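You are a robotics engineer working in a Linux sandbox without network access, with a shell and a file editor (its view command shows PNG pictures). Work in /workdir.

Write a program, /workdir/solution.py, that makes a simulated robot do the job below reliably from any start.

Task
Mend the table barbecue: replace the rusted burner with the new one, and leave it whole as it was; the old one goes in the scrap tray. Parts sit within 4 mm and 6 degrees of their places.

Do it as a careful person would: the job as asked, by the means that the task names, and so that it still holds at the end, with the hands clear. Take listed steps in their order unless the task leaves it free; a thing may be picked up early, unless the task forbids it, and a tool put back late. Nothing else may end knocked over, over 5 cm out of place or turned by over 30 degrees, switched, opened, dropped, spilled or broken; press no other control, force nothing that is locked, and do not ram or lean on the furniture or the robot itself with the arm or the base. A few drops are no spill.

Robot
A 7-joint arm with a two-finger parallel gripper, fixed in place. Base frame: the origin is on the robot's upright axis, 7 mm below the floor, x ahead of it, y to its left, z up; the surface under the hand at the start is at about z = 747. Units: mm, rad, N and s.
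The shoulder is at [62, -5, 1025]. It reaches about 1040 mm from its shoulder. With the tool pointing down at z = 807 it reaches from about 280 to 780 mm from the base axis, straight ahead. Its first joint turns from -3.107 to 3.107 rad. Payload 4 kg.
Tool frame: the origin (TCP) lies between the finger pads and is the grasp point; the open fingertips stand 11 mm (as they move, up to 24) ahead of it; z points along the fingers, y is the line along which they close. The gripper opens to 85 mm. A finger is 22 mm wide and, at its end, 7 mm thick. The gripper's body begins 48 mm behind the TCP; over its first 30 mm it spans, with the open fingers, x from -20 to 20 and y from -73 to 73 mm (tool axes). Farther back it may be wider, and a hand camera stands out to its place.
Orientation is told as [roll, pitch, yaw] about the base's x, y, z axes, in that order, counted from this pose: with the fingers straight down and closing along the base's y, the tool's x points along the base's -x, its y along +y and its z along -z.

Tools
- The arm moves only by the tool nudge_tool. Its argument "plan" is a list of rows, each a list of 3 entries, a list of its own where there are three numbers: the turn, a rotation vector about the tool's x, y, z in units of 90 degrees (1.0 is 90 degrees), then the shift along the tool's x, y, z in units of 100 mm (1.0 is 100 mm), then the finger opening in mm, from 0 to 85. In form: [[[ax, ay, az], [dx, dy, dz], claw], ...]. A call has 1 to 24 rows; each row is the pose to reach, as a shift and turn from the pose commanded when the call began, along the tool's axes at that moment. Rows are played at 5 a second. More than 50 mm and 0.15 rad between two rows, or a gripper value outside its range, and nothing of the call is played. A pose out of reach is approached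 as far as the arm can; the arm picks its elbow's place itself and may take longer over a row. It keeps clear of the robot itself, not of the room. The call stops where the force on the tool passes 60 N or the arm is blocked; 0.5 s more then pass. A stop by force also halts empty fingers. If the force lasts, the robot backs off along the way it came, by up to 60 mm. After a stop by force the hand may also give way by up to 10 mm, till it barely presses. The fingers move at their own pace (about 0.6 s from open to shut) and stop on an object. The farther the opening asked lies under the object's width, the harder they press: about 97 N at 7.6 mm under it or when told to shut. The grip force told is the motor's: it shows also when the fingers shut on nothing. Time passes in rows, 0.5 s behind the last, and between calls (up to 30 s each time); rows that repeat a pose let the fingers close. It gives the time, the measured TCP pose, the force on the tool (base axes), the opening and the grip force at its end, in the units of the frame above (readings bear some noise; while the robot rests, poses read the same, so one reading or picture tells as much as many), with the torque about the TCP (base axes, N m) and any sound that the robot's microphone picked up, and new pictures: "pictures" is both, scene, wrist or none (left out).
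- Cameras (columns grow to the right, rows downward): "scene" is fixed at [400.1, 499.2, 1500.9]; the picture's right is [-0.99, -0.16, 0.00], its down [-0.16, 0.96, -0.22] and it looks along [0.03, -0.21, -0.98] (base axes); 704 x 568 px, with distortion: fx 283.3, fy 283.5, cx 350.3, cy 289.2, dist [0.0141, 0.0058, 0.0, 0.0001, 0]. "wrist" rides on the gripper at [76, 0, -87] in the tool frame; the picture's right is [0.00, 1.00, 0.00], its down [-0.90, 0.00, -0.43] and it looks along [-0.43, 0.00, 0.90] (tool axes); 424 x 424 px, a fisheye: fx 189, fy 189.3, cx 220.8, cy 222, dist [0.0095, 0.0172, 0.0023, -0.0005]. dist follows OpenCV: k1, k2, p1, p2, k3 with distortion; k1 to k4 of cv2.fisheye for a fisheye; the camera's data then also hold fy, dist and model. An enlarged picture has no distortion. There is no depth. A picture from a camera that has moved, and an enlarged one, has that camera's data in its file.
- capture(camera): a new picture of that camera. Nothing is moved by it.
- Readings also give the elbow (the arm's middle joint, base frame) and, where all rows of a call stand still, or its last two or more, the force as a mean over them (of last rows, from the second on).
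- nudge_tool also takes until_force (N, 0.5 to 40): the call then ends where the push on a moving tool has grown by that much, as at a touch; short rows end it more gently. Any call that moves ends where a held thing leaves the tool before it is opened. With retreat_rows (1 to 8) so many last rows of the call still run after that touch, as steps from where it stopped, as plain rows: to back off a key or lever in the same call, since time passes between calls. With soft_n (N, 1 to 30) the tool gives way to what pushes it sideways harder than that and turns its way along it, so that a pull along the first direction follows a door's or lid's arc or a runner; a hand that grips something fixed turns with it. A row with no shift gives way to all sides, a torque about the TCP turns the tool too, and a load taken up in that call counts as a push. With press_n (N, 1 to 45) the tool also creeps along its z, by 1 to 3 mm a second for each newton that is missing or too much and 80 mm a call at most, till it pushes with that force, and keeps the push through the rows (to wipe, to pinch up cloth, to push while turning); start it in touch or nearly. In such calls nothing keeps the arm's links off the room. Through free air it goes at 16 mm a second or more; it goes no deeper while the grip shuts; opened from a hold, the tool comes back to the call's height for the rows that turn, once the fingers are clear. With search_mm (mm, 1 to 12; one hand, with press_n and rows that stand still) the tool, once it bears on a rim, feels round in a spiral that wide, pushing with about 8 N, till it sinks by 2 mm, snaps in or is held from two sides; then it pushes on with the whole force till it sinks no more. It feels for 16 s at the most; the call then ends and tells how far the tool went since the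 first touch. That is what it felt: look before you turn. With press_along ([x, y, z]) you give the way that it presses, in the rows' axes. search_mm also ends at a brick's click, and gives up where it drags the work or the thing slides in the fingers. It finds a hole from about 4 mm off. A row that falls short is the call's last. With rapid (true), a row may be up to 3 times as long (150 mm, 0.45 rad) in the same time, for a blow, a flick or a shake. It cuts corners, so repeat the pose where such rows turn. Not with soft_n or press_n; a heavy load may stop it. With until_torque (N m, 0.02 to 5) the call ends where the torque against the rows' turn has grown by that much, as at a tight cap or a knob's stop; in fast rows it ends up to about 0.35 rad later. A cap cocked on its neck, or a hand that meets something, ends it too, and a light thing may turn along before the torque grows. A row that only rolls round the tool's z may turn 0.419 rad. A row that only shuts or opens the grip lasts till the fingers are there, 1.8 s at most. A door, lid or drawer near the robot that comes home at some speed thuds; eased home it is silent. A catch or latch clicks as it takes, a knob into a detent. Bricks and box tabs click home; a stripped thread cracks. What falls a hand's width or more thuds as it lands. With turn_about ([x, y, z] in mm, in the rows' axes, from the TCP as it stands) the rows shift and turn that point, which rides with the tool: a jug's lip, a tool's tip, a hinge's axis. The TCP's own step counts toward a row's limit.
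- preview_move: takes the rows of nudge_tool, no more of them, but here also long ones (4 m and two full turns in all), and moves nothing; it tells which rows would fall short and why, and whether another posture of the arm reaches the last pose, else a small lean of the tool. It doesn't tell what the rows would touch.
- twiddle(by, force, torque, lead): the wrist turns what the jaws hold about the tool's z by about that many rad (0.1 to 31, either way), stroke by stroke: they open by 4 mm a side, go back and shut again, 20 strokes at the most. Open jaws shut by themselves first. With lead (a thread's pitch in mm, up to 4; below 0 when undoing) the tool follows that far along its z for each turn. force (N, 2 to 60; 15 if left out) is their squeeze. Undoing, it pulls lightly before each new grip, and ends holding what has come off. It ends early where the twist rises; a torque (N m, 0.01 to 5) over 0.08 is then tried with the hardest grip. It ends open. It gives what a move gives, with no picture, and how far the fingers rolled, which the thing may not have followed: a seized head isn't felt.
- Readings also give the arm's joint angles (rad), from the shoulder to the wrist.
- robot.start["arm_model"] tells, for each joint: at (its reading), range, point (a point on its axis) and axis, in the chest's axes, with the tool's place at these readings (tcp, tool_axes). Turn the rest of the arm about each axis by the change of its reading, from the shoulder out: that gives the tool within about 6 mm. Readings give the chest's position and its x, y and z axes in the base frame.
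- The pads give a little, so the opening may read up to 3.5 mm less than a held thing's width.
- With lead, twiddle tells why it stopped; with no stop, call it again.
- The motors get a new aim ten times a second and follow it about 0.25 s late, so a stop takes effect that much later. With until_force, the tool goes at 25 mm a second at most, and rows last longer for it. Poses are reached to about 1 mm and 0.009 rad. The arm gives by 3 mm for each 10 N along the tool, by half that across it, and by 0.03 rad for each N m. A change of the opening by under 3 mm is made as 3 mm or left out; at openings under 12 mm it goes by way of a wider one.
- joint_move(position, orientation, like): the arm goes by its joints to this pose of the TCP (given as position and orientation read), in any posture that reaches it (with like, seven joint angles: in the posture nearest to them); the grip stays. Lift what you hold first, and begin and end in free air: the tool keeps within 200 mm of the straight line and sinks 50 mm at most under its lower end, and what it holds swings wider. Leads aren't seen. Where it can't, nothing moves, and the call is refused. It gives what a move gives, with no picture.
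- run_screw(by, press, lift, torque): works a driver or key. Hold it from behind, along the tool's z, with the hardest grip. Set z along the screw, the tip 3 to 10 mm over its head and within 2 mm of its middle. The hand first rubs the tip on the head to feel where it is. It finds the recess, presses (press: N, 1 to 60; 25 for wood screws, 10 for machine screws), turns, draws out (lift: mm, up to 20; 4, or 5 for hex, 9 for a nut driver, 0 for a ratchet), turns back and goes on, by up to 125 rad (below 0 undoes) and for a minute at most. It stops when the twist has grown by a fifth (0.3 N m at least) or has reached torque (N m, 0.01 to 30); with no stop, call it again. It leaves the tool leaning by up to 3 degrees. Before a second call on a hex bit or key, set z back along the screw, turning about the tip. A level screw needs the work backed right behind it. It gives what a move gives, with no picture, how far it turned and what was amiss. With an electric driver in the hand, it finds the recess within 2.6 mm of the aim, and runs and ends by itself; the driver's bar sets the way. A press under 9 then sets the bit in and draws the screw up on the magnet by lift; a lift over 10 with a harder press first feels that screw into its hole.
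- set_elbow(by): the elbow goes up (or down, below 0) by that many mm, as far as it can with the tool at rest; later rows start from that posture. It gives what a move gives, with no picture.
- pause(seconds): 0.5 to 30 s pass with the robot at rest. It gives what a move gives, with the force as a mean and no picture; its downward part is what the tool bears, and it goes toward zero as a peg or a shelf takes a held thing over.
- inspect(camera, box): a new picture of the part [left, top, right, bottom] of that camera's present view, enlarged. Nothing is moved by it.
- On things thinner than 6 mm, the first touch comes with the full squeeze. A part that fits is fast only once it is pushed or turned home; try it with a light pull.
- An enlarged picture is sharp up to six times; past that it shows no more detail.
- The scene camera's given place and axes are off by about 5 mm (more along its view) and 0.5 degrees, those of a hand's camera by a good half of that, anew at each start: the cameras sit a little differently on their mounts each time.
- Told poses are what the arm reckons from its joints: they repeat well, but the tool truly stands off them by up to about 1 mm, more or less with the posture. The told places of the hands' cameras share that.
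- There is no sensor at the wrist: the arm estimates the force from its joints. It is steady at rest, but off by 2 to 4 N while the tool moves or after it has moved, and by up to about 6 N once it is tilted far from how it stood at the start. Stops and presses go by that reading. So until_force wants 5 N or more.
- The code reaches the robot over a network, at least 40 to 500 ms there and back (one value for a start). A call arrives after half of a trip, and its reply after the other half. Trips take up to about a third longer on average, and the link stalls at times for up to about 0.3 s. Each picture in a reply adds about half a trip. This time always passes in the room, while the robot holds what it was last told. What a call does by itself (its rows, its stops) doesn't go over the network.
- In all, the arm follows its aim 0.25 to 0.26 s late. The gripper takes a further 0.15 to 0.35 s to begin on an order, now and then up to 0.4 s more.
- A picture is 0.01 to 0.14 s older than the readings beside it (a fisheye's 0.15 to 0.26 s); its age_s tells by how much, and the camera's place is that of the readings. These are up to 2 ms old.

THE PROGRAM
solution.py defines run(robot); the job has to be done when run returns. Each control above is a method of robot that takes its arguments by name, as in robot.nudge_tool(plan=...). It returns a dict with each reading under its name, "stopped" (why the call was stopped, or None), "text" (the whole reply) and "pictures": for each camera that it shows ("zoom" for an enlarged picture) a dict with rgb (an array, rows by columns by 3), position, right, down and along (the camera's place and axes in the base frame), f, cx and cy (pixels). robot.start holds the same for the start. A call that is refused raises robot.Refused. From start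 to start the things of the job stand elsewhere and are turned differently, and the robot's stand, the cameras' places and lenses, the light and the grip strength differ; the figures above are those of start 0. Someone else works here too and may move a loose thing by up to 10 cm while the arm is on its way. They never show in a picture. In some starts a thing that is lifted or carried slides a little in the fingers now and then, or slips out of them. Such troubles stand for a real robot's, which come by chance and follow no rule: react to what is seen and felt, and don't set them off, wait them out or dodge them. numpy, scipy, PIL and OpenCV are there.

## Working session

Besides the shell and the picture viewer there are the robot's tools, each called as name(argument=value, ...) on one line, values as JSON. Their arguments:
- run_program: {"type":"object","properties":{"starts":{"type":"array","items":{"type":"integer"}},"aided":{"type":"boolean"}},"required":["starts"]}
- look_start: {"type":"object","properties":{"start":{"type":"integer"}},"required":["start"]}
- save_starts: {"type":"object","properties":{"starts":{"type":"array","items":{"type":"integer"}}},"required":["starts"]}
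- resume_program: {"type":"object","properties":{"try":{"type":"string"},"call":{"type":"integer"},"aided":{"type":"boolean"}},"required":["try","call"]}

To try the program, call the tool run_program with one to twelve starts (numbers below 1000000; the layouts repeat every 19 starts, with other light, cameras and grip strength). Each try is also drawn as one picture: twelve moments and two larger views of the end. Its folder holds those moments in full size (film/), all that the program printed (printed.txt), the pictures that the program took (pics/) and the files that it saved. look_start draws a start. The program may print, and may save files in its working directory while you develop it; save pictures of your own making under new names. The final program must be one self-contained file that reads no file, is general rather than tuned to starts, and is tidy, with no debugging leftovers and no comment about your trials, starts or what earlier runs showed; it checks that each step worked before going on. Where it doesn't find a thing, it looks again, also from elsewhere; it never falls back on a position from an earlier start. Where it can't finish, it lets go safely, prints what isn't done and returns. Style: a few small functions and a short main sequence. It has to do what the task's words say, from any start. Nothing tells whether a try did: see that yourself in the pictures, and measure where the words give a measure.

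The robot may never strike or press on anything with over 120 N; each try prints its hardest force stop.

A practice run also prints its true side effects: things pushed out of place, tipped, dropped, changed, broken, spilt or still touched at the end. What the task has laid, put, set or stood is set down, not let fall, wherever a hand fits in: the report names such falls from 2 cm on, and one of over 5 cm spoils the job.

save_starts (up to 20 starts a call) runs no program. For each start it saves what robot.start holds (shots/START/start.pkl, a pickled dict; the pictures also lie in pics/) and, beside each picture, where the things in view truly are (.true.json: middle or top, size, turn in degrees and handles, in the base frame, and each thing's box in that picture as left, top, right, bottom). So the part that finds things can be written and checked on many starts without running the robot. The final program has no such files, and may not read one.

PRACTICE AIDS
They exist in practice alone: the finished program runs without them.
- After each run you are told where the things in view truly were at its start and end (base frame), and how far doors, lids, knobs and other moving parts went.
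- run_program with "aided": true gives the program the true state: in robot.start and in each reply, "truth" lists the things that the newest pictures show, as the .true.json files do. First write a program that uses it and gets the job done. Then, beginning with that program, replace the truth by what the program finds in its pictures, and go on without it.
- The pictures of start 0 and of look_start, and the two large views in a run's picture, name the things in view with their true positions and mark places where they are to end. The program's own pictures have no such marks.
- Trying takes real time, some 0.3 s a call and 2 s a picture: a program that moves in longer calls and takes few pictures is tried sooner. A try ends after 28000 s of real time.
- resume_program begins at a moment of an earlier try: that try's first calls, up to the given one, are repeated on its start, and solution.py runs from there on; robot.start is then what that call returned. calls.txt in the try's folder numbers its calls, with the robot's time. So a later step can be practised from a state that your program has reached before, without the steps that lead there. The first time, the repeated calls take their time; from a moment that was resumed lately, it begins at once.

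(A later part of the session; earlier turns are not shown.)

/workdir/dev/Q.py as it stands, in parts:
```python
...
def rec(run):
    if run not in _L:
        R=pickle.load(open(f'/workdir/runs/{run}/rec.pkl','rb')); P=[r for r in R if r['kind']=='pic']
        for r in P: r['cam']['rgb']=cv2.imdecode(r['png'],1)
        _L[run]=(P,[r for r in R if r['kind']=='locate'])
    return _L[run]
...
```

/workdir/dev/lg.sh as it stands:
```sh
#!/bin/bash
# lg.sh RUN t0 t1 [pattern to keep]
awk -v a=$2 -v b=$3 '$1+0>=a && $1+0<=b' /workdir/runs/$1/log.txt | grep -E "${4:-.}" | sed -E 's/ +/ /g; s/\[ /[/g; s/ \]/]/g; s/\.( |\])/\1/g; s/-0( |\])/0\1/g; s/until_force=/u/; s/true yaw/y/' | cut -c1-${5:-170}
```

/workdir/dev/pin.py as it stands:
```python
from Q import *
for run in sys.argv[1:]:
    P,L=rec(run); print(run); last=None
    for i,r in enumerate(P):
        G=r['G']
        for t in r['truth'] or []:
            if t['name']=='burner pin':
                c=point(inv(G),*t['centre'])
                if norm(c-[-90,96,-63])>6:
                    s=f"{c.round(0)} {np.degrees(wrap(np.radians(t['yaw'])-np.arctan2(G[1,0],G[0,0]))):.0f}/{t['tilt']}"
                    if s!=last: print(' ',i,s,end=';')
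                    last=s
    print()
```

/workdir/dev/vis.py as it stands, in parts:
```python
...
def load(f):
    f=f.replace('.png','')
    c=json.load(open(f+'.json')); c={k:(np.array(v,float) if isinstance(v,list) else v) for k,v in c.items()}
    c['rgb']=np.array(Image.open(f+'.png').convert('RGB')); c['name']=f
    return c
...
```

```bash
cd /workdir && ls runs | grep start0; for r in $(ls runs | grep "start0$" | tail -5); do echo $r; grep -A28 "STEP fit new burner 1" runs/$r/log.txt | grep -E ">|MISH" | sed -E 's/ +/ /g' | cut -c1-130 | tail -14; done
```

```text
014_start0
018_start0
019_start0
022_start0
023_start0
024_start0
025_start0
026_start0
022_start0
 262.1 > [289.4 -8.4 62.1 0.1 0.1 -0. ] F [-1. 1. -2.] M [-0.1 -0.2 -0.1] o 28.8 
 263.7 > [219.7 -9.3 61.9 -0. -0.1 -0. ] F [-0. 0. -2.] M [ 0.1 -0.1 -0. ] o 28.8 
 263.7 MISHAP fit new burner : there is no room to grip the new burner
 265.7 > [288. -16.8 61.9 0.1 0.2 0.2] F [-0. 0. -1.] M [-0. -0. -0.1] o 28.8 
 267.3 > [218.8 -17.3 62.6 0. -0.1 0.1] F [-0. 1. -1.] M [-0.2 -0.1 0. ] o 28.8 
 267.3 MISHAP fit new burner : there is no room to grip the new burner
 269.4 > [288.9 -19.2 62.3 0.1 0.2 0.1] F [-1. 0. -2.] M [ 0. -0.1 0. ] o 28.8 
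 271.0 > [219.4 -19.4 61.7 0.1 -0.1 0.1] F [-1. 1. -0.] M [-0. -0.2 -0. ] o 28.8 
 271.0 MISHAP fit new burner : there is no room to grip the new burner
 272.9 > [282. -12.8 61.6 -0.4 0.4 -0.4] F [-0. -0. -2.] M [ 0. -0.1 -0. ] o 28.8 
 274.5 > [212. -12.9 61.9 0.1 -0.2 -0. ] F [-1. 1. -0.] M [-0. -0.1 0. ] o 28.8 
 274.5 MISHAP fit new burner : there is no room to grip the new burner
 276.5 > [287.5 -21.1 61.5 0.1 0.1 0.3] F [-2. 1. -1.] M [-0.1 -0.3 -0.1] o 28.8 
 278.1 > [217.1 -20.8 61.5 -0. -0.2 -0. ] F [-0. 0. -1.] M [-0.1 -0.2 -0. ] o 28.8 
023_start0
 305.7 > [229.1 33.1 -86.4 -0.2 20.6 2.6] F [ 0. 0. 10.] M [-0. -0. -0.] o 0.0 SHORT [0.525, 0.901, -0.204, 1.435, -0.251, 0.892, 
 305.7 MISHAP fit new burner : the fingers missed the new burner
 309.2 > [229.1 32.9 -87.4 -0.3 20.7 2.6] F [-2. 0. -1.] M [-0. -0.3 0. ] o 24.1 SHORT [0.525, 0.902, -0.206, 1.436, -0.251, 0.89,
 315.5 > [227.4 29.9 54.2 -0.5 20.3 2.5] F [-0. 2. -1.] M [-0.1 -0.2 0. ] o 24.1 until_force=15 SHORT [0.534, 0.716, -0.204, 1.33,
 317.0 > [293.4 -12.9 62. 0.1 0.4 -0. ] F [-3. -0. -1.] M [ 0.1 -0.5 0.1] o 24.1 
 318.6 > [223.4 -12.7 62.1 -0.2 -0.2 0. ] F [-1. 1. -1.] M [ 0. -0.1 -0.1] o 24.1 
 320.6 > [223.7 -12. 61.9 -0.2 -0. 0.3] F [-1. 1. -1.] M [-0. -0.1 -0.1] o 24.1 
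 322.2 > [234.3 -50.1 61.3 -0.3 20.6 2.9] F [-3. 0. -1.] M [ 0. -0.4 0. ] o 24.1 
 328.1 > [234.5 -50.1 -79.1 -0.5 20.8 2.7] F [-2. 1. -1.] M [-0. -0.2 0.1] o 24.1 until_force=10 
 330.2 > [230.1 -49.9 -90.1 -0.5 20.7 2.6] F [-2. 1. -0.] M [-0. -0.3 0.1] o 24.1 STOP until_force=6 
 330.2 MISHAP fit new burner : something is in the way to the new burner
 338.3 > [230.9 -50.2 61.6 -0.4 20.7 2.7] F [-1. 1. -1.] M [-0.1 -0.3 0. ] o 24.1 until_force=15 
 340.0 > [281.1 -12.8 62.4 -0.1 -0. 0.2] F [-3. 0. -2.] M [ 0.1 -0.4 0.1] o 24.1 
 341.6 > [211.1 -13.5 62.4 0. -0.1 0.1] F [-1. 0. -1.] M [ 0.1 -0.2 -0. ] o 24.1 
024_start0
025_start0
 247.1 > [228.4 -7. -99. -0.6 20.7 3.3] F [-2. 1. -0.] M [-0.1 -0.3 0.1] o 18.8 STOP until_force=6 
 248.7 > [228.4 -6.8 -99. -0.5 20.7 3.2] F [-2. 1. -1.] M [-0. -0.3 0.1] o 18.8 
 250.6 > [228.4 -6.7 -83.4 -0.6 20.7 3.2] F [-2. 1. -3.] M [-0.1 -0.1 0. ] o 18.8 until_force=15 
 251.8 > [274.3 -40.7 -83.5 0.5 20.4 -0.3] F [-1. 2. -3.] M [-0.4 -0.1 0.1] o 18.8 
 253.4 > [274.9 -40.4 -86.1 -0.1 20.6 -0.4] F [-1. 0. -0.] M [-0. -0.3 0. ] o 18.8 until_force=8 
 256.1 > [274.9 -39.5 -99.1 0.2 20.6 -0.3] F [-2. -0. -1.] M [ 0.1 -0.4 0.1] o 18.8 STOP until_force=5 
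 257.0 > [274.9 -39.7 -99.1 0.2 20.6 -0.3] F [-2. -0. -1.] M [ 0.1 -0.4 0.1] o 18.8 
 258.4 > [274.6 -40.7 -98.6 0.1 20.6 -0.3] F [-2. -1. 2.] M [ 0.1 -0.2 0. ] o 23.2 
 259.8 > [281.7 -39.5 -82.3 0.2 20.5 -0.3] F [-1. 1. -1.] M [-0.1 -0.2 0. ] o 23.2 
 259.8 MISHAP fit new burner : the new burner needs a new grip
 267.6 > [281.1 -40.8 62.4 0.2 20.5 -0.3] F [-0. 1. -1.] M [-0. -0. -0.1] o 23.2 until_force=15 
 269.2 > [344.9 -56.8 62.4 0.2 0. 0.3] F [-2. -0. -1.] M [ 0.1 -0.2 -0.1] o 23.2 
 271.2 > [344.8 -56.8 62.4 0.1 -0.1 0.4] F [-1. -0. -1.] M [ 0.1 -0.1 -0.1] o 84.8 
 272.8 > [274.7 -57. 61.6 0.1 -0.2 0. ] F [ 0. 1. -1.] M [-0.1 -0. -0. ] o 84.8 
026_start0
 237.4 > [227.9 -7.7 -99. -0.3 20.6 2.8] F [-1. -1. 3.] M [ 0.1 -0.1 0.1] o 18.8 until_force=6 
 238.9 > [227.7 -7.5 -99. -0.6 20.5 3. ] F [1. 1. 4.] M [-0.1 0.1 0.1] o 18.8 
 240.7 > [227.3 -8.2 -86.3 -0.8 20.5 3. ] F [-2. -1. -1.] M [ 0.2 -0.4 -0.1] o 18.8 
 243.6 > [274.8 -40.4 -84.3 -0.1 20.4 0. ] F [-2. 0. -1.] M [ 0. -0.1 -0.1] o 18.8 until_force=12 
 244.5 > [274.9 -39.1 -87.8 0.1 20.8 0. ] F [-2. -1. -2.] M [ 0.1 -0.3 0.1] o 18.8 until_force=8 
 246.9 > [275.7 -39.7 -99.1 0.1 20.8 0.1] F [-1. 0. -1.] M [-0. -0. 0.1] o 18.8 STOP until_force=5 
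 247.9 > [275.6 -39.6 -99.1 0.1 20.8 0.1] F [-1. 0. -2.] M [-0. -0.1 0.1] o 18.8 
 249.3 > [275.8 -39.2 -98.4 0.1 20.8 0.1] F [-1. 1. 1.] M [ 0. -0. 0.1] o 23.2 
 250.7 > [282. -39.8 -82.9 0.1 20.8 0.1] F [-1. 1. -2.] M [-0.1 -0.1 0. ] o 23.2 
 250.7 MISHAP fit new burner : the new burner needs a new grip
 255.3 > [336.3 -60.7 62.4 0.2 0.1 -0. ] F [-2. -1. -1.] M [ 0.1 -0.4 0. ] o 23.2 
 257.2 > [336.2 -61. 61.8 -0.1 -0.3 -0.1] F [-2. 0. -0.] M [-0. -0.3 -0. ] o 85.1 
 259.6 > [266.4 -62. 62.5 -0. -0.5 -0.1] F [-1. 1. -1.] M [-0. -0.1 0. ] o 85.1 
 262.3 > [267.1 -62. 62.4 -0.1 -0.3 0.1] F [-1. 1. -1.] M [-0.1 -0.2 0. ] o 22.4 
```

```bash
cd /workdir && cat > dev/t9.py <<'E'
import glob,pickle,numpy as np,collections
W={'grate':28.9,'tent':56.4,'rusted':19,'scrap':19,'new':19,'pin':14}
out=collections.defaultdict(list)
for f in sorted(glob.glob('/workdir/runs/02[4-9]*/rec.pkl')):
    R=pickle.load(open(f,'rb')); seen=set()
    for r in R:
        if r['kind']=='pic' and r['held'] is not None:
            s=np.linalg.norm(r['box'][:3,0]); k=[k for k in W if k in r['tag']][0]
            if (r['tag']) in seen: continue
            seen.add(r['tag']); out[r['tag']].append(round(r['opening']-W[k]*s,1))
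for k,v in out.items(): print(k,sorted(map(float,v)))
E
python3 dev/t9.py; bash dev/lg.sh 027_start15 200 260 | head -30; cat dev/t8.py
```

```text
 206.1 > [396 -2.9 -87.6 -0.4 -0.3 12.7] F [0 0 -1] M [0 0 0.2] o 19.2 u8 
 208.9 > [396.3 -2 -100.1 -0.9 -0.3 12.7] F [-1 -1 2] M [-0.2 0.1 0] o 19.2 STOP u5 
 209.9 > [396.3 -2.2 -99.4 -0.4 0 12.8] F [-1 -2 1] M [0.1 0 0] o 19.2 
 211.4 > [396.3 -2.2 -99.4 -0.4 0 12.8] F [-1 -2 2] M [0.3 0 -0.1] o 32.0 
 212.8 > [396.5 -2.1 -81.5 -0.4 -0.1 12.8] F [0 -1 1] M [0.2 0.1 0] o 32.0 
 212.8 released
 212.8 STEP scrap 2
 215.7 > [395.2 -71.1 110.3 0.5 0.1 -0.1] F [0 -2 0] M [0.2 0.3 0] o 32.0 
 217.5 > [395.3 -70 109.8 0 0.2 0] F [-1 -2 1] M [0.3 0 0.1] o 85.1 
 217.5 BOWL [20] 12000 0.87 [395.3 0.1 -128.6 0 0 12.9] ERR [0.9 2.2 0.2] y 13.4 tilt 0 0.1s
 220.4 > [466.8 -57.3 62.4 -0.2 -0.1 0.1] F [-2 0 0] M [0.2 -0.2 0] o 85.1 
 223.3 > [396 -57.4 61.4 -0.2 -0.3 0.1] F [-1 -1 1] M [0.3 -0.2 0.1] o 85.1 
 223.3 RUST [21, 22] 3000 0.58 [396 -0.3 -118 -1.7 -0.4 12.7] ERR [0.7 1.3 -2.9] y 12.4 tilt 0 0.2s
 223.3 RUST [21, 22] 1500 0.57 [396.1 -1.5 -119.1 0 0 12.4] ERR [0.9 0.1 -4] y 12.4 tilt 0 0.1s
 223.3 STEP fit new burner 1
 226.1 > [324.4 -67.2 62 0.1 0 -0.2] F [-1 0 -1] M [0.2 -0.1 0] o 85.1 
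 228.7 > [253.8 -68.2 61.6 0 -0.1 0] F [1 -1 0] M [0.3 0.3 0.1] o 85.1 
 228.7 STEEL [23, 24] 3000 0.17 [252.2 14.9 -120.2 -0.6 0.2 22.9] ERR [39.4 10.2 -1.1] y 0.4 tilt 0 0.3s
 228.7 STEEL [23, 24] 20000 0.48 [213.6 6.3 -119.4 -0.4 0 1.1] ERR [0.8 1.5 -0.3] y 0.4 tilt 0 0.6s
 228.7 STEEL [23, 24] 1500 0.48 [213.7 6 -119.1 0 0 1] ERR [0.9 1.3 0] y 0.4 tilt 0 0.2s
 228.7 MISHAP fit new burner : there is no room to grip the new burner
 232.2 STEP fit new burner 2
 234.1 > [277.6 -58.9 62.4 0 0.1 -0.3] F [-1 -2 1] M [0.3 -0.1 0.1] o 85.1 
 236.7 > [207.5 -59.2 61.7 0 -0.1 -0.1] F [-1 -1 1] M [0.2 -0.2 0.1] o 85.1 
 236.7 STEEL [25, 26] 3000 0.51 [213.5 5.9 -116.3 -1.7 0 1.4] ERR [0.7 1.2 2.8] y 0.4 tilt 0 0.3s
 236.7 STEEL [25, 26] 1500 0.49 [213.1 6 -119.1 0 0 1.1] ERR [0.3 1.2 0] y 0.4 tilt 0 0.2s
 236.7 MISHAP fit new burner : there is no room to grip the new burner
 239.7 STEP fit new burner 3
 241.7 > [286.4 -61.2 62.2 0 0.3 0.2] F [-1 0 0] M [-0.1 0.1 0] o 85.1 
 244.3 > [216.1 -61.5 62.1 0 -0.1 0.2] F [2 -2 0] M [0.3 0.4 0] o 85.1 
from Q import *
GT={n:G@np.diag([1.0017]*3+[1]) for n,G in pickle.load(open('/workdir/dev/gt.pkl','rb')).items()}
class R: pass
r=R(); r.start=pickle.load(open(f'/workdir/shots/14/start.pkl','rb')); j=Job(r); j.box=GT[14]; j.tray=locs('026_start14','BOWL')[-1]['at']; at=j.where[NEW]=locs('026_start14','STEEL')[-1]['at']
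g=j.grips(NEW); print([six(s)[:2] for s in j.spares(NEW)]); print([six(k@inv(pose(axes=UPRIGHT)))[[1,4]] for k in g if j.has_room(NEW,at@k)])
p=j.choose(NEW,[at],j.spares(NEW),g); print(p and (six(p[1]),six(p[2]@inv(pose(axes=UPRIGHT)))))Traceback (most recent call last):
  File "/workdir/dev/t9.py", line 10, in <module>
    seen.add(r['tag']); out[r['tag']].append(round(r['opening']-W[k]*s,1))
                                                   ~~~~~~~~~~~~^~~~~~~
TypeError: unsupported operand type(s) for -: 'NoneType' and 'float'
```

```bash
cd /workdir && grep -E "STEP|MISH|CAL|END" runs/027_start10/log.txt | cut -c1-200; python3 dev/pin.py 027_start10 027_start14 027_start4 027_start6 027_start17 027_start18 | tail -60
```

```text
   0.0 STEP survey 1
  38.3 CAL [ 0.2  0.5 -0.1  0.   0.   0.1] -0.79% mount [ 1.7  0.8  4.   0.1  0.2 -0.4]
  38.3 STEP take_off grate 1
  68.6 STEP take_off flame tent 1
 105.0 STEP draw_pin 1
 150.6 STEP scrap 1
 210.8 STEP scrap 2
 222.5 STEP fit new burner 1
 264.9 MISHAP fit new burner : the new burner needs a new grip
 266.7 STEP fit new burner 2
 340.1 STEP fit new burner 3
 347.8 STEP fit_pin 1
 439.3 STEP fit flame tent 1
 481.4 STEP fit flame tent 2
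 523.1 STEP fit flame tent 3
 529.5 STEP fit grate 1
 560.3 STEP fit grate 2
 593.0 STEP fit grate 3
 625.4 STEP fit grate 4
 658.4 STEP fit grate 5
 701.4 STEP fit grate 6
 713.8 END grate[ 91  -4 -16]-1/0 tent[ 90  -4 -35]-2/0 burner[ 91 -12 -69]-1/0 burner[ 417  -47 -115]-11/0 tray[ 416  -47 -111]-11/0
027_start10
  13 [ 89.  96. -63.] 0/0;  35 [-311.  -95. -122.] -180/90;  37 [ 90.  98. -34.] 18/0;  38 [ 89.  96. -63.] 15/0;  40 [ 89.  97. -63.] 15/0;
027_start14
  13 [ 90.  97. -63.] -0/0;  36 [-308.  -96. -122.] -179/90;  38 [ 90. 100. -34.] -11/0;  39 [ 90.  97. -63.] -12/0;
027_start4
  13 [ 89.  96. -63.] 0/0;  31 [-313.  -97. -122.] -180/90;  33 [ 89.  95. -35.] 14/1;  34 [ 89.  96. -63.] 9/0;
027_start6
  13 [ 90.  97. -63.] 0/0;  37 [-307.  -98. -122.] -179/90;  39 [ 87.  98. -35.] -11/0;  40 [ 89.  98. -63.] -9/0;
027_start17
  13 [ 90.  97. -63.] -0/0;  35 [-312.  -95. -121.] -179/90;  37 [ 90.  96. -35.] 22/1;  38 [ 90.  97. -63.] 27/0;
027_start18
  13 [ 90.  96. -63.] 0/0;  31 [-308.  -96. -122.] -178/90;  33 [ 88.  98. -35.] -15/2;  34 [ 89.  96. -63.] -10/1;  36 [ 90.  96. -63.] -10/1;
```

```bash
cd /workdir && bash dev/lg.sh 027_start10 280 530 | grep -v "o 8[45]" | cut -c1-140
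```

```text
 281.2 > [336.8 -64.9 61.6 -0.2 0.2 0.2] F [0 1 1] M [0 0 0.1] o 24.4 
 285.7 STEEL [27, 28] 3000 0.42 [262.7 0 -119.4 0.3 0.6 -179.8] ERR [1.5 0.7 -0.6] y -179.6 tilt 0 0.3s
 285.7 STEEL [27, 28] 1500 0.42 [262.7 0.1 -119.1 0 0 -179.8] ERR [1.5 0.8 -0.3] y -179.6 tilt 0 0.2s
 288.5 > [266.3 -65.2 61.8 0 -0.3 0.1] F [-1 1 0] M [-0.1 -0.4 0] o 25.3 
 290.3 > [266.4 -65.3 130.2 0.1 -0.3 0.1] F [1 0 0] M [0.1 0 0.1] o 25.3 
 300.4 > [263.4 -0.1 129.7 0.2 -0.2 -179.8] F [1 1 2] M [0 0 0] o 25.3 
 300.4 swing [-0.24, 0.25, 0.06, 1.72, -0.01, 1.18, -2.85] like [-0.28, 0.25, 0.0, 1.72, -0.0, 1.17, -2.87]
 302.4 > [262.1 0.6 61.9 0.2 -0.2 -179.8] F [0 1 3] M [-0.1 -0.2 0] o 25.3 
 309.1 > [262.2 0.7 -84.8 -0.6 0.2 -179.8] F [1 0 1] M [0.2 0 0.2] o 25.3 u10 
 311.1 > [262.2 0.7 -102.8 -0.4 0.2 -179.8] F [1 0 1] M [-0.1 0 0] o 25.3 u6 
 312.6 > [262.2 0.7 -102.5 0.2 -0.2 -179.8] F [2 1 2] M [-0.1 0.2 0] o 19.1 
 312.6 STEEL [29] 1500 0.54 [262 -0.5 -120.3 -0.1 -0.1 -179.2] ERR [0.9 0.2 -1.5] y -179.6 tilt 0 0.1s
 318.8 > [160.2 -0.2 45 0.1 0.1 -74.6] F [1 0 0] M [0.1 0.1 0] o 19.1 
 322.0 > [89.8 -1.4 44.8 0.2 0 -0.7] F [1 0 -1] M [-0.1 0.1 0] o 19.1 
 322.0 STEEL [30] 1500 0.51 [90.5 -2.2 27.5 0.3 -0.2 -0.4] ERR [-0.6 -0.3 0.3] y -0.6 tilt 0 0.2s
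 326.0 > [89.4 -1.2 -18.5 -0.2 0.3 -0.4] F [2 -1 1] M [0 0 0.1] o 19.1 u8 
 326.0 STEEL [31] 1500 0.50 [89.9 -0.1 -36.4 -0.3 -0.1 0.1] ERR [-0.2 -0.2 -0.6] y 0.4 tilt 0 0.1s
 327.6 > [89.8 -1.2 -17.8 -0.2 0.3 -0.3] F [0 0 0] M [0 -0.1 0.1] o 19.1 
 329.9 > [89.5 9.9 -32.7 0.3 0.1 -0.3] F [0 1 0] M [0 0 0.1] o 19.1 u7 
 331.9 > [89.4 9.7 -50.7 0.5 0.5 -0.3] F [1 2 0] M [-0.1 0 0] o 19.1 u7 
 334.1 > [89.8 -8.9 -50.6 0.5 0.5 -0.3] F [0 1 1] M [0.1 0.1 -0.1] o 19.1 u7 
 334.1 STEEL [32] 1500 0.43 [89.8 -7.7 -68.9 0.3 0.2 0] ERR [-0.4 -0.8 -1.1] y -0.6 tilt 1 0.1s
 335.9 > [90.3 -10.3 -50.7 -0.1 0.3 -0.3] F [0 3 1] M [0 0 0] o 19.1 u6 
 337.0 > [90.2 -10.1 -50.2 0 0.3 -0.3] F [1 1 0] M [0 0.1 0] o 19.1 
 338.7 > [90.2 -10 -49.9 0 0.3 -0.3] F [0 1 0] M [-0.1 0 0] o 24.8 
 340.1 > [90.1 -10.1 -32.5 0.1 0.3 -0.3] F [1 -1 1] M [0.1 0 0] o 24.8 
 340.1 released
 340.1 STEP fit new burner 3
 342.9 > [154.3 -74 71.3 0 -0.1 -0.3] F [-1 0 1] M [-0.1 0 0] o 24.8 
 347.8 STEEL [33, 34] 3000 0.29 [90.4 -6.6 -68.2 -0.2 0 0.1] ERR [0.2 1.4 0.6] y -0.6 tilt 0 0.3s
 347.8 STEEL [33, 34] 20000 0.29 [90.4 -6.5 -68.4 -0.2 0 0.1] ERR [0.2 1.4 0.4] y -0.6 tilt 0 0.6s
 347.8 STEEL [33, 34] 30000 0.29 [90.4 -6.5 -68.4 -0.2 0 0.1] ERR [0.2 1.4 0.4] y -0.6 tilt 0 0.9s
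 347.8 STEEL [33, 34] 20000 0.29 [91 -6.6 -64 -2.8 -0.1 0.4] ERR [0.8 1.3 4.8] y -0.6 tilt 0 0.6s
 347.8 fit new burner x 3
 347.8 STEP fit_pin 1
 357.8 PEG [35, 36] 3000 0.69 [-315.1 -103.6 -121 -0.2 0.3 -179.2] ERR [-4 0.1 0.9] y -179.6 tilt 90 0.2s
 357.8 PEG [35, 36] 1500 0.69 [-315.1 -103.6 -121.6 0 0 -179.2] ERR [-4 0.1 0.2] y -179.6 tilt 90 0.1s
 360.4 > [-308.7 -159.9 63.1 0 0.2 -0.3] F [0 0 2] M [0.3 0 0] o 23.7 
 362.1 > [-308.8 -160.3 129.9 0.1 0.3 -0.3] F [1 1 2] M [-0.1 0 0.1] o 23.7 
 370.0 > [-314.5 -131.2 130.3 -0.9 68.6 -166] F [1 1 3] M [-0.3 0.1 0] o 23.7 
 370.0 swing [0.95, 0.68, -0.9, 1.64, 1.28, 1.52, 0.96] like [0.91, 0.68, -0.97, 1.66, 1.29, 1.56, 0.95]
 372.0 > [-315.2 -131.6 61.7 -0.2 68.8 -165.1] F [0 0 4] M [-0.4 0 0] o 23.7 
 378.9 > [-314.1 -131.1 -89.7 -0.1 68.6 -165.2] F [0 1 4] M [-0.4 0 0] o 23.7 u10 
 380.9 > [-314.3 -118.3 -103 -0.1 68.6 -165.2] F [0 0 3] M [-0.4 0 -0.1] o 23.7 u6 
 382.2 > [-314.5 -118.4 -102.3 0 68.8 -165.6] F [0 1 3] M [-0.4 0.1 -0.1] o 14.0 
 383.9 > [-313.9 -118.2 -66.7 0.1 68.8 -165.6] F [1 0 3] M [-0.3 0 0] o 14.0 
 389.5 > [-311 -122.8 -66.6 43.7 -12.3 29.5] F [2 1 3] M [-0.2 0.2 0.3] o 14.0 u12 
 391.4 > [-310 -123.5 -66.4 45 0.1 -0.1] F [0 1 3] M [-0.4 0.2 0] o 14.0 u12 
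 396.9 > [85.5 78.3 4.5 44.6 -4.7 -10.8] F [0 0 3] M [-0.4 0.1 0] o 14.0 
 398.2 > [87 78.1 -9.1 44.8 -4.2 -11] F [-1 0 3] M [-0.4 0.1 0] o 14.0 u8 
 399.9 > [95.2 77.8 -8.4 45.2 -4.3 -10.8] F [0 0 3] M [-0.3 0.1 0] o 14.0 
 402.7 > [94.4 78 -19.6 45.2 -4.3 -10.8] F [-1 1 4] M [-0.5 0.1 -0.1] o 14.0 STOP u5 
 404.7 > [86.6 77.5 -16.2 44.5 -4.5 -10.6] F [0 1 4] M [-0.5 0.2 -0.1] o 14.0 
 407.5 > [86.1 77.4 -27.9 44.4 -4.5 -10.6] F [0 1 1] M [-0.4 0.3 0.1] o 13.6 STOP u5 
 412.7 > [86.4 79.6 -36.5 45.8 -4.8 -11.3] F [0 0 15] M [-0.2 -0.1 0] o 13.6 press_n=16 
 417.9 > [86 78.6 -42.6 45.9 -4.5 -11] F [-1 -2 15] M [-0.2 -0.2 -0.3] o 13.6 press_n=16 heard: snap 
 423.1 > [85.6 78.6 -42.6 45.5 -4.9 -11] F [1 -2 14] M [0 0.1 0] o 13.6 press_n=16 
 424.1 > [85.7 78.6 -42.5 45.2 -4.8 -10.9] F [1 0 8] M [-0.1 0.1 0] o 13.6 SHORT [-0.094, 0.808, -0.744, 2.428, 2.194, 1.133, -2.66]
 426.0 > [85.7 78.6 -42.4 45.3 -4.7 -10.9] F [1 1 4] M [-0.4 0.2 0.1] o 23.9 
 427.4 > [83.7 65 -33.6 44.8 -4.4 -10.9] F [-1 1 3] M [-0.3 0.2 -0.1] o 23.9 
 427.4 released
 428.9 > [83.6 65.2 -33.4 44.7 -5 -10.8] F [-2 1 3] M [-0.3 0 -0.2] o 12.0 
 432.3 > [79.8 99.2 62.1 17.1 0 0] F [0 1 2] M [-0.1 -0.1 0] o 12.0 
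 435.7 > [80.6 99 1.5 17.2 -0.1 -0.1] F [1 1 0] M [-0.1 0 0.1] o 12.0 u8 
 439.3 > [79.7 100.1 -14.7 17.7 -0.8 0] F [2 -4 26] M [-0.2 -0.5 0.1] o 12.9 u28 SHORT [-0.468, 0.747, -1.026, 1.95, 1.182, 0.801, -1.222]
 439.3 STEP fit flame tent 1
 443.6 > [-171.1 -68.3 94.1 0.3 0 -0.1] F [0 0 2] M [0.1 -0.1 0] o 12.0 
 448.7 ROOF [38, 39] 3000 0.33 [-95 1.5 4.8 -0.2 -0.5 31.2] ERR [-0.2 0.7 0.6] y 31.4 tilt 0 0.3s
 448.7 ROOF [38, 39] 20000 0.33 [-95 1.2 4.6 -0.1 -0.1 31.2] ERR [-0.1 0.4 0.4] y 31.4 tilt 0 0.8s
 448.7 ROOF [38, 39] 30000 0.33 [-95 1.3 4.6 -0.1 -0.1 31.2] ERR [-0.1 0.5 0.4] y 31.4 tilt 0 1.0s
 448.7 ROOF [38, 39] 20000 0.34 [-94.6 1.5 5.1 0.8 -4.1 31.1] ERR [-0.4 0.3 0.8] y 31.4 tilt 0 0.7s
 453.2 > [-101.3 -68.5 95.4 -0.1 0 -0.1] F [0 1 1] M [-0.3 -0.1 0] o 68.1 
 455.9 > [-95.9 2.1 62 -0.4 -0.4 31.2] F [0 -1 2] M [0.1 0.1 0] o 68.1 
 457.4 > [-95.3 1.5 43.8 -0.3 -0.5 31.2] F [0 0 2] M [0.1 -0.1 0.1] o 68.1 u10 
 459.4 > [-95 1.3 25.7 -0.3 -0.5 31.2] F [1 1 3] M [-0.2 0 0.1] o 68.1 u6 
 460.8 > [-95.1 1.2 25.7 -0.3 -0.6 31.2] F [0 1 4] M [-0.1 0 0.1] o 56.4 
 460.8 ROOF [40] 1500 0.17 [-97.1 3.8 3.1 1.3 -0.1 31.7] ERR [-2.2 3.8 -1.2] y 31.4 tilt 0 0.1s
 464.1 > [91.4 -3.4 44.6 -1.2 -0.3 31.4] F [0 0 0] M [-0.1 -0.1 0] o 56.4 
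 466.9 > [88.8 -2.8 44.5 -1.6 0 -0.7] F [1 0 0] M [0 0 0] o 56.4 
 466.9 ROOF [41] 1500 0.19 [87.5 -5.8 23.5 -0.5 0.1 -0.4] ERR [-0.7 -2.8 0.3] y -0.6 tilt 1 0.1s
 469.4 > [89.5 2.5 16.7 -1.3 -0.3 -0.5] F [0 1 1] M [-0.1 -0.2 0.1] o 56.4 u8 
 469.4 ROOF [42] 1500 0.20 [90.1 0.6 -5 0 -0.2 -0.3] ERR [0 -1.5 -0.2] y -0.6 tilt 1 0.1s
 471.1 > [89.4 1.9 17.6 -1.2 -0.3 0] F [1 0 0] M [0 0 0] o 56.4 
 473.9 > [89.6 1.5 -11.4 -1.3 -0.3 0] F [1 2 0] M [-0.2 0 0] o 56.4 u7 
 475.9 > [89.8 2 -23.5 -1.1 -0.1 -0.3] F [1 0 0] M [0.1 0.1 0] o 56.4 u7 
 475.9 ROOF [43] 1500 0.22 [90.1 1.9 -45.9 -0.2 -0.1 0.1] ERR [-0.1 -0.1 -1.1] y -0.6 tilt 1 0.1s
 477.5 > [90.1 0.2 -23.8 -0.9 0.4 -0.2] F [1 1 0] M [-0.1 0 0.1] o 56.4 u6 
 478.5 > [90 0.1 -23.8 -0.9 0.4 -0.2] F [1 1 0] M [-0.1 0 0.1] o 56.4 
 479.9 > [90 0.2 -23.6 -0.9 0.4 -0.2] F [1 1 1] M [-0.1 0.1 0] o 68.1 
 481.4 > [90.4 0.3 -5.8 -0.9 0.4 -0.2] F [0 1 1] M [-0.1 -0.1 0] o 68.1 
 481.4 released
 481.4 STEP fit flame tent 2
 483.9 > [165.9 -72.1 94 0 0 -0.1] F [1 0 1] M [0 0.1 0] o 68.1 
 488.0 ROOF [44, 45] 3000 0.42 [90.7 1.9 -44.5 -0.7 0.7 0.1] ERR [0.7 2 1.3] y -0.6 tilt 0 0.3s
 490.0 > [96.2 -72.1 94.1 -0.1 0 -0.2] F [0 0 1] M [0 -0.1 -0.1] o 68.1 
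 492.4 > [90.8 3.3 60.9 -0.9 0.3 0.3] F [1 1 1] M [-0.1 0.1 0.2] o 68.1 
 495.9 > [90.9 2.6 -5.5 -0.6 0.8 0.3] F [0 -1 2] M [0.1 -0.2 0] o 68.1 u10 
 497.9 > [91 2.4 -23.4 -0.6 0.8 0.2] F [1 0 2] M [-0.1 0 0.1] o 68.1 u6 
 499.3 > [91 2.5 -23.4 -0.6 0.8 0.3] F [2 0 3] M [-0.2 0 0.2] o 56.4 
 499.3 ROOF [46] 1500 0.22 [90.6 2.4 -45.4 -1.1 0.7 0.7] ERR [-0.4 2.5 0.4] y -0.6 tilt 0 0.1s
 501.3 > [89.3 0.1 -10 0.4 0.2 -0.4] F [1 0 0] M [0 0 0] o 56.4 u16 
 503.3 > [89.3 -0.2 18.1 0.4 0.3 -0.5] F [1 -1 0] M [0.1 0.1 -0.1] o 56.4 u16 
 505.2 > [89.5 -0.4 44.2 0.5 -0.2 -0.2] F [0 1 0] M [-0.2 0 0.1] o 56.4 
 505.2 ROOF [47] 1500 0.20 [90.4 -3 21.3 0.8 -0.3 -0.6] ERR [0.2 -0.3 0] y -0.6 tilt 1 0.1s
 507.8 > [89.1 0.8 18.7 0.1 0.1 0] F [0 2 1] M [-0.3 -0.1 -0.1] o 56.4 u8 
 507.8 ROOF [48] 1500 0.21 [89.4 -1.1 -6.1 2.5 0.3 -0.2] ERR [0.3 -1.7 -1.3] y -0.6 tilt 1 0.1s
 509.4 > [88.8 3.2 19.9 -2.4 -0.1 0.6] F [0 -1 -1] M [0.2 -0.2 0] o 56.4 
 512.2 > [89.1 2.7 -7.4 -2.4 -0.1 0.6] F [1 0 0] M [0.3 0 0.1] o 56.4 u7 
 514.0 > [89.3 3.1 -21.1 -2 -0.1 0.1] F [0 -1 1] M [0.2 -0.1 0.2] o 56.4 u7 
 514.0 ROOF [49] 1500 0.23 [89.7 3.2 -45.7 -0.4 0.2 0.2] ERR [-0.4 1.2 -1.9] y -0.6 tilt 1 0.1s
 516.1 > [90.1 1.1 -8.1 -2 -0.3 0.2] F [0 1 0] M [-0.3 -0.1 0.2] o 56.4 
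 517.9 > [89.6 0.2 -21.3 -1.6 -0.6 0.4] F [1 1 1] M [-0.2 0.1 0.3] o 56.4 u7 
 517.9 ROOF [50] 1500 0.23 [90.8 -0.2 -46.1 0.2 -0.2 0.2] ERR [0.6 0.7 -1.3] y -0.6 tilt 1 0.1s
 519.5 > [88.9 1 -21.3 -1.9 -0.3 -0.1] F [0 2 1] M [-0.3 -0.1 0.1] o 56.4 u6 
 520.5 > [88.9 0.9 -21.4 -1.8 -0.4 0] F [0 2 1] M [-0.3 -0.1 0.1] o 56.4 
 521.7 > [88.9 0.9 -21.3 -1.8 -0.4 0] F [1 1 2] M [-0.1 0 0.1] o 68.1 
 523.1 > [88.5 0.7 -2.9 -1.8 -0.4 0] F [0 1 1] M [-0.2 0 0] o 68.1 
 523.1 released
 523.1 STEP fit flame tent 3
 525.5 > [156.3 -57.6 93.9 0.1 -0.1 0.1] F [0 1 1] M [-0.1 -0.2 0] o 68.1 
 529.5 ROOF [51, 52] 3000 0.40 [89.4 0.1 -44.7 -0.4 0.5 -0.5] ERR [0.4 1 1.1] y -0.6 tilt 0 0.3s
 529.5 fit flame tent x 3
 529.5 STEP fit grate 1
```

```bash
cd /workdir && sed -i "s/if r\['kind'\]=='pic' and r\['held'\] is not None:/if r['kind']=='pic' and r['held'] is not None and r['opening']:/" dev/t9.py && python3 dev/t9.py
```

```text
take_off grate [-0.4, -0.3, -0.2, -0.2, -0.2, -0.2, -0.2, -0.1, -0.1, -0.1, -0.1, -0.1, -0.1, -0.1, -0.1, -0.1, 0.0, -0.0, 0.1, 0.1]
take_off flame tent [-0.1, -0.0, 0.0, -0.0, -0.0, 0.1, 0.1, 0.1, 0.1, 0.1, 0.2, 0.2, 0.3, 0.3, 0.4, 0.4, 0.4, 0.4, 0.6, 0.6]
draw_pin [-0.3, 0.0, 0.0, 0.1, 0.1, 0.1, 0.1, 0.2]
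scrap [-0.1, -0.0, -0.0, -0.0, -0.0, 0.1, 0.1, 0.1, 0.1, 0.1, 0.1, 0.1, 0.1, 0.2, 0.2, 0.2, 0.2, 0.3, 0.3, 0.3]
fit new burner [-0.1, 0.0, -0.0, 0.1, 0.2, 0.3, 0.3, 0.3, 1.2, 1.3, 1.3, 1.4, 1.4]
fit_pin [-0.1, -0.1, -0.1, -0.1, 0.0, 0.0, 0.1, 0.1, 0.1, 0.1, 0.2]
fit flame tent [-0.0, 0.1, 0.1, 0.1, 0.2, 0.3, 0.4, 0.4, 0.6]
fit grate [-0.4, -0.4, -0.2, -0.2, -0.1, -0.1, -0.1, -0.0]
```

```bash
cd /workdir && bash dev/lg.sh 027_start10 529 720 | grep -v "o 8[45]" | cut -c1-140 | awk 'NR<50 || NR>88'
```

```text
 529.5 ROOF [51, 52] 3000 0.40 [89.4 0.1 -44.7 -0.4 0.5 -0.5] ERR [0.4 1 1.1] y -0.6 tilt 0 0.3s
 529.5 fit flame tent x 3
 529.5 STEP fit grate 1
 535.7 GRID [53, 54] 3000 0.66 [-88.6 1.7 3.6 0.2 0 -0.2] ERR [0.3 -0.1 2.2] y 0.4 tilt 0 0.3s
 535.7 GRID [53, 54] 1500 0.63 [-88.3 1.9 2 0 0 -0.2] ERR [0.6 0 0.6] y 0.4 tilt 0 0.2s
 538.2 > [-91 -68.7 95.3 0.3 0 0] F [0 1 3] M [0.1 -0.2 0.1] o 39.1 
 540.2 > [-88 2.4 61.9 -0.2 0 -0.4] F [1 1 2] M [0 0.1 0.1] o 39.6 
 542.3 > [-88.6 2.2 35.7 0.1 0 -0.5] F [1 0 2] M [0 0 0.1] o 39.1 u10 
 544.3 > [-88.4 2.3 17.7 0.1 0 0] F [0 1 2] M [-0.1 -0.1 0] o 39.1 u6 
 545.7 > [-88.4 2.3 17.8 0.1 0 0] F [0 1 3] M [-0.2 -0.4 0.1] o 28.3 
 545.7 GRID [55] 1500 0.43 [-87.9 -0.8 1.9 1.6 0.1 -0.2] ERR [0 -2.6 0.5] y 0.4 tilt 0 0.1s
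 548.9 > [89.5 1.8 44.6 -1.6 0 0.3] F [1 1 -2] M [0 0 -0.1] o 28.3 
 548.9 GRID [56] 1500 0.38 [88.4 2 29.6 0.3 0 0.5] ERR [0.3 -1 1.2] y 0.4 tilt 2 0.1s
 551.2 > [89.7 0.8 23.3 -2 0.1 0] F [0 1 0] M [-0.2 -0.1 0] o 28.3 u8 
 551.2 GRID [57] 1500 0.44 [89.2 -0.1 6.7 -0.9 0.3 0.1] ERR [-1 -0.3 -0.7] y -0.6 tilt 2 0.1s
 552.9 > [89.6 0.4 25.7 -1.1 -0.3 -0.1] F [0 2 -2] M [-0.3 0 -0.1] o 28.3 
 555.1 > [88.7 1.3 5.7 -0.6 0.1 0] F [0 0 -1] M [0.1 0 0.2] o 28.3 u7 
 555.1 GRID [58] 1500 0.45 [89.8 1 -10.5 0 0.6 0.1] ERR [-0.3 -0.1 0.1] y -0.6 tilt 1 0.1s
 556.7 > [89.2 0.5 5.2 -0.5 -0.1 0] F [1 1 1] M [0.2 0.3 0.1] o 28.3 u6 
 557.7 > [89.2 0.4 5.3 -0.5 -0.1 0] F [2 1 1] M [0.1 0.3 0.1] o 28.3 
 558.9 > [89.3 0.4 5.2 -0.7 -0.6 0] F [1 0 2] M [-0.1 0 0.1] o 40.0 
 560.3 > [89.4 0.5 22.6 -0.5 -0.2 0] F [-1 1 2] M [-0.1 -0.3 0] o 40.0 
 560.3 released
 560.3 STEP fit grate 2
 562.5 > [154.7 -67.3 95.2 0.2 0 0] F [1 0 1] M [0.1 0.1 0] o 40.0 
 566.8 GRID [59, 60] 3000 0.76 [90.3 1 -9.4 0.1 0.4 -0.2] ERR [0.1 0.9 2.2] y -0.6 tilt 0 0.3s
 569.4 > [86.3 -66.6 94.8 0 -0.1 -0.1] F [0 1 0] M [0 0 0.1] o 40.0 
 571.6 > [91 1.3 61.8 0 0.4 -0.2] F [1 1 2] M [-0.1 -0.1 0] o 40.0 
 573.9 > [90.3 0.9 24.1 -0.1 0.5 -0.2] F [1 0 1] M [0 0.1 0] o 40.0 u10 
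 575.9 > [90.1 1.1 6.2 -0.1 0.5 -0.2] F [1 1 1] M [0 0.2 0.1] o 40.0 u6 
 577.3 > [90.2 1.2 6.4 -0.1 0.5 -0.2] F [1 1 2] M [-0.2 0 0.1] o 28.3 
 577.3 GRID [61] 1500 0.46 [90.1 -0.5 -10.7 0.3 0.8 -0.1] ERR [-0.1 -0.6 0.9] y -0.6 tilt 0 0.1s
 579.6 > [90 0.1 25.3 -0.3 0.1 0] F [-1 0 -2] M [-0.1 -0.1 0] o 28.3 u16 
 581.4 > [88.9 0.9 45.8 -0.5 -0.5 -0.2] F [1 1 -1] M [0 0.2 0.2] o 28.3 
 581.4 GRID [62] 1500 0.36 [89.9 0.7 29.4 0.4 -0.4 -0.4] ERR [0.8 -0.4 2] y -0.6 tilt 1 0.1s
 583.7 > [88.6 0.7 25 -1.1 -0.2 0.4] F [1 -1 -2] M [0 -0.1 0] o 28.3 u8 
 583.7 GRID [63] 1500 0.44 [88.1 0 7.9 -0.7 -0.1 0.4] ERR [-1 -1.1 0.5] y 0.4 tilt 1 0.1s
 585.3 > [89.4 0.9 25.3 -0.4 0 -0.2] F [1 1 -1] M [-0.1 0 0] o 28.3 
 587.5 > [89.2 0.7 6.5 -0.1 0.3 -0.2] F [1 0 1] M [0.2 0.1 0.1] o 28.3 u7 
 587.5 GRID [64] 1500 0.46 [90.1 0.2 -10.7 0.3 0.6 0.1] ERR [-0.1 -0.9 0.9] y -0.6 tilt 0 0.1s
 589.1 > [89.9 0.6 6.7 -0.2 0.2 0] F [1 0 2] M [0.1 0.2 0.1] o 28.3 u6 
 590.1 > [89.9 0.7 6.6 -0.2 0.2 0] F [1 0 2] M [0.2 0.2 0.1] o 28.3 
 591.6 > [89.8 0.7 6.6 -0.4 -0.2 0.1] F [0 1 2] M [-0.1 -0.2 0.1] o 40.5 
 593.0 > [89.7 -0.2 23.7 -0.3 -0.2 0] F [0 1 2] M [-0.1 -0.1 0] o 40.5 
 593.0 released
 593.0 STEP fit grate 3
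 595.2 > [152.9 -59.9 95.3 0.3 -0.3 0.1] F [0 1 1] M [-0.1 0 0.2] o 40.5 
 599.4 GRID [65, 66] 3000 0.75 [90.1 1.1 -9.3 0.1 0.5 -0.1] ERR [-0.1 0 2.3] y -0.6 tilt 0 0.3s
 602.0 > [83.4 -60.5 95 0.1 -0.3 -0.1] F [0 0 1] M [0 -0.1 0] o 39.1 
 658.4 released
 658.4 STEP fit grate 5
 660.6 > [165.3 -72.9 94.8 0.1 0 0.3] F [0 1 2] M [-0.1 0 0.1] o 40.0 
 664.8 GRID [77, 78] 3000 0.74 [90 2.4 -9.3 0.2 0.4 0.1] ERR [-0.1 1.3 2.3] y 0.4 tilt 0 0.3s
 667.0 > [94.6 -71.4 95.4 0 0.1 -0.2] F [2 1 2] M [0.1 0.2 0.1] o 39.6 
 669.3 > [89.8 2.3 61.5 0.4 0.4 0.3] F [1 1 2] M [-0.1 0 0] o 39.6 
 671.6 > [89.6 1.9 24 0.4 0.4 0.3] F [0 1 3] M [-0.2 -0.1 0.2] o 39.6 u10 
 673.7 > [90.5 2.2 6.4 0.4 0.4 0.3] F [0 1 3] M [-0.1 -0.1 0.1] o 39.6 u6 
 675.1 > [90.5 2.3 6.5 0.4 0.4 -0.3] F [1 1 4] M [-0.2 0.1 0.2] o 28.8 
 675.1 GRID [79] 1500 0.46 [90.7 0.6 -11 0.4 0.6 0] ERR [-0.5 -0.5 0.6] y 0.4 tilt 0 0.2s
 677.3 > [89.9 0.2 26.6 -0.4 -0.3 -0.2] F [1 1 -1] M [-0.1 0.1 0.1] o 28.8 u16 
 679.1 > [90.1 0.2 45.2 -0.5 -0.3 -0.2] F [-1 1 -2] M [-0.2 -0.3 0.1] o 28.8 
 679.1 GRID [80] 1500 0.36 [90.6 23.6 28.8 -1.2 -0.5 -0.5] ERR [0.5 23.5 1.4] y 0.4 tilt 1 0.1s
 681.9 > [90.1 -23.3 24.4 0.7 0.2 0.2] F [1 1 0] M [-0.2 -0.1 0] o 28.8 u8 
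 681.9 GRID [81] 1500 0.45 [91.5 26 8.4 0.9 0.6 0.3] ERR [1.2 49 2] y 0.4 tilt 1 0.2s
 684.4 > [89.1 -43.2 26.7 0.9 -0.3 -1] F [1 9 0] M [-0.1 -0.1 -0.3] o 28.8 SHORT [-0.637, 0.567, -1.19, 2.047, 0.667, 0.965, -0.927]
 686.6 > [88.9 -42.8 12.8 0.3 -0.1 -0.8] F [2 2 -1] M [-0.3 0.1 0.1] o 28.8 STOP u7 
 686.6 GRID [82] 1500 0.41 [87 -37.4 -3.5 -5.2 0.8 0.1] ERR [-0.5 6.2 1.1] y -0.6 tilt 5 0.1s
 689.4 > [89.8 -2.1 25.1 5.6 -0.9 0.3] F [-1 0 -1] M [-0.2 -0.1 -0.1] o 28.8 
 691.6 > [89.6 -1.6 12.7 5.6 -0.9 0.3] F [0 3 -1] M [-0.3 0 -0.2] o 28.8 STOP u7 
 691.6 GRID [83] 1500 0.45 [90.2 -1.9 -4.1 -1.1 0 0] ERR [-1 3.9 0.5] y -0.6 tilt 2 0.1s
 693.7 > [89.6 -1.3 25.4 6.5 -0.8 0.1] F [0 1 -1] M [-0.1 0.1 -0.1] o 28.8 
 695.9 > [89.3 -1.8 5.9 6.8 -0.8 0.1] F [2 0 2] M [0.2 0 -0.1] o 28.8 u7 
 695.9 GRID [84] 1500 0.46 [89.6 0.9 -10.2 0.1 0.3 -0.1] ERR [-1.6 3.8 1.4] y -0.6 tilt 0 0.1s
 697.5 > [89.5 -2.5 5.7 6.6 -0.8 0] F [-1 0 2] M [0.1 0.1 0] o 28.3 u6 
 698.5 > [89.9 -2.7 5.7 6.6 -0.8 0.1] F [0 1 2] M [0.2 0.1 0] o 28.8 
 699.8 > [89.7 -2.8 4.3 6.4 -1.2 0.1] F [1 1 2] M [-0.2 0 0.1] o 40.5 
 701.4 > [89.5 -4.3 24.5 6.7 -0.8 0.1] F [1 0 1] M [0 -0.1 0] o 40.5 
 701.4 released
 701.4 STEP fit grate 6
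 703.6 > [166.5 -68.5 95.2 0.4 0 0.2] F [0 0 2] M [0 -0.3 0] o 40.5 
 707.7 GRID [85, 86] 3000 0.75 [90.3 1.1 -9.5 0.1 0.4 0] ERR [-0.9 5 2.1] y -0.6 tilt 0 0.3s
 707.7 fit grate x 6
 713.8 END grate[91 -4 -16]-1/0 tent[90 -4 -35]-2/0 burner[91 -12 -69]-1/0 burner[417 -47 -115]-11/0 tray[416 -47 -111]-11/0
```

```bash
cd /workdir && cat dev/Q.py dev/ev.py && cd dev && python3 Q.py "027_start10:79,80,81" 3 1.4
```

```text
import sys,time,pickle,json,glob,os; sys.path.insert(0,'/workdir/dev')
for f in ('a_base','b_vision','c_arm','d_job'): exec(open(f'/workdir/src/{f}.py').read())
from rec import mont
np.set_printoptions(linewidth=200,suppress=True,precision=2)
_L={}
def rec(run):
    if run not in _L:
        R=pickle.load(open(f'/workdir/runs/{run}/rec.pkl','rb')); P=[r for r in R if r['kind']=='pic']
        for r in P: r['cam']['rgb']=cv2.imdecode(r['png'],1)
        _L[run]=(P,[r for r in R if r['kind']=='locate'])
    return _L[run]
def view(run,i):
    P,L=rec(run); r=P[i]; v=View(r['cam'],r['white'],r['mount'],r['opening'],r['hand'])
    fr=[l['frames'][l['views'].index(i)] for l in L if i in l['views']]
    v.frame=fr[0] if fr else inv(r['box'])@v.frame; v.index=i; return v
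def locs(run,shape=None): return [l for l in rec(run)[1] if shape in (None,l['shape'])]
def six(A):
    A=rigid(A); return np.r_[A[:3,3],np.degrees(Rotation.from_matrix(A[:3,:3]).as_rotvec())].round(1)
def draw(part,view,T,col=(0,255,0),im=None,k=1):
    im=cv2.resize(np.uint8(np.clip(view.rgb,0,255)),None,fx=k,fy=k,interpolation=cv2.INTER_CUBIC) if im is None else im
    if T is None: return im
    p=part.probes; P=p[:,:3]@T[:3,:3].T+T[:3,3]; D=p[:,3:6]@T[:3,:3].T; n=np.cross(P-view.frame[:3,3],D); n/=norm(n,axis=1)[:,None]; P=P+n*p[:,6:7]*norm(T[:3,0])
    for u,v,w in zip(*view.project(P),p[:,7]): cv2.circle(im,(int(((u+.5)*k-.5)*16),int(((v+.5)*k-.5)*16)),14,col if w>0 else (255,0,255),-1,cv2.LINE_AA,4)
    return im
def crop(im,v,T,k,half):
    u,w=v.project(point(T)[None]); u=int(np.clip(u[0]*k,half,im.shape[1]-half)); w=int(np.clip(w[0]*k,half,im.shape[0]-half)); return im[w-half:w+half,u-half:u+half]
if __name__=='__main__':
    # Q.py "run:i,j run:k" cols zoom [crop half]
    ims=[];Ls=[]; k=float(sys.argv[3])
    for item in sys.argv[1].split():
        run,ids=item.split(':')
        for i in map(int,ids.split(',')):
            v=view(run,i); ls=[l for l in locs(run) if i in l['views']]; l=max(ls,key=lambda l:l['score']) if ls else None
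            im=draw(globals()[l['shape']] if l else None,v,l['at'] if l else None,k=k)
            if len(sys.argv)>4 and l: im=crop(im,v,l['at'],k,int(sys.argv[4]))
            ims.append(im); Ls.append(f'{run} {i}')
    mont(ims,Ls,int(sys.argv[2]),1)
from Q import *
# ev.py SHAPE glob [v]
OFF={'GRID':(0,0,-4.2),'ROOF':(0,0,11),'PEG':(0,-9,0),'KNOB':(0,-9,0)}
def cases(shape,pat):
    for d in sorted(sum([glob.glob(f'/workdir/runs/{p}/rec.pkl') for p in pat.split()],[])):
        run=d.split('/')[-2]; seen=set()
        for l in locs(run,shape):
            if not l['true'] or tuple(l['views']) in seen: continue
            seen.add(tuple(l['views'])); c,yaw,tilt=min(l['true'],key=lambda t:norm(t[0]-point(l['at'])))
            yield run,l,c,yaw,tilt
def evaluate(name,shape,pat,verbose=False,fine=1.4):
    groups={}; rng=np.random.default_rng(0)
    for run,l,c,yaw,tilt in cases(name,pat):
        if tilt>1: continue
        G=pose(c,turn(Z*np.radians(yaw)))@pose(-np.array(OFF.get(name,(0,0,0)))); V=[view(run,i) for i in l['views']]
        sp=np.r_[l['spread'],np.zeros(8-len(l['spread']))]
        T,q=locate(shape,V,G@offsets((rng.uniform(-.2,.2,8)*sp)[None])[0],sp,3000 if len(V)>1 else 1500,fine)
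        key=('find' if len(V)>1 else 'hand', 'stack' if c[0]<0 else 'table' if c[0]>182 else 'bay', 'high' if c[2]>20 else 'low'); e=six(inv(G)@T)
        groups.setdefault(key,[]).append(np.r_[e,q])
        if verbose and (norm(e[:3])>verbose): print('  ',run,l['views'],key,e,round(q,2))
    for k,E in sorted(groups.items()):
        E=np.array(E); print(*k,len(E),'mean',E.mean(0)[:6].round(1),'sd',E.std(0)[:6].round(1),'score',E[:,6].min().round(2),E[:,6].mean().round(2))
if __name__=='__main__': evaluate(sys.argv[1],globals()[sys.argv[1]],sys.argv[2],float(sys.argv[3]) if len(sys.argv)>3 else 0)
```

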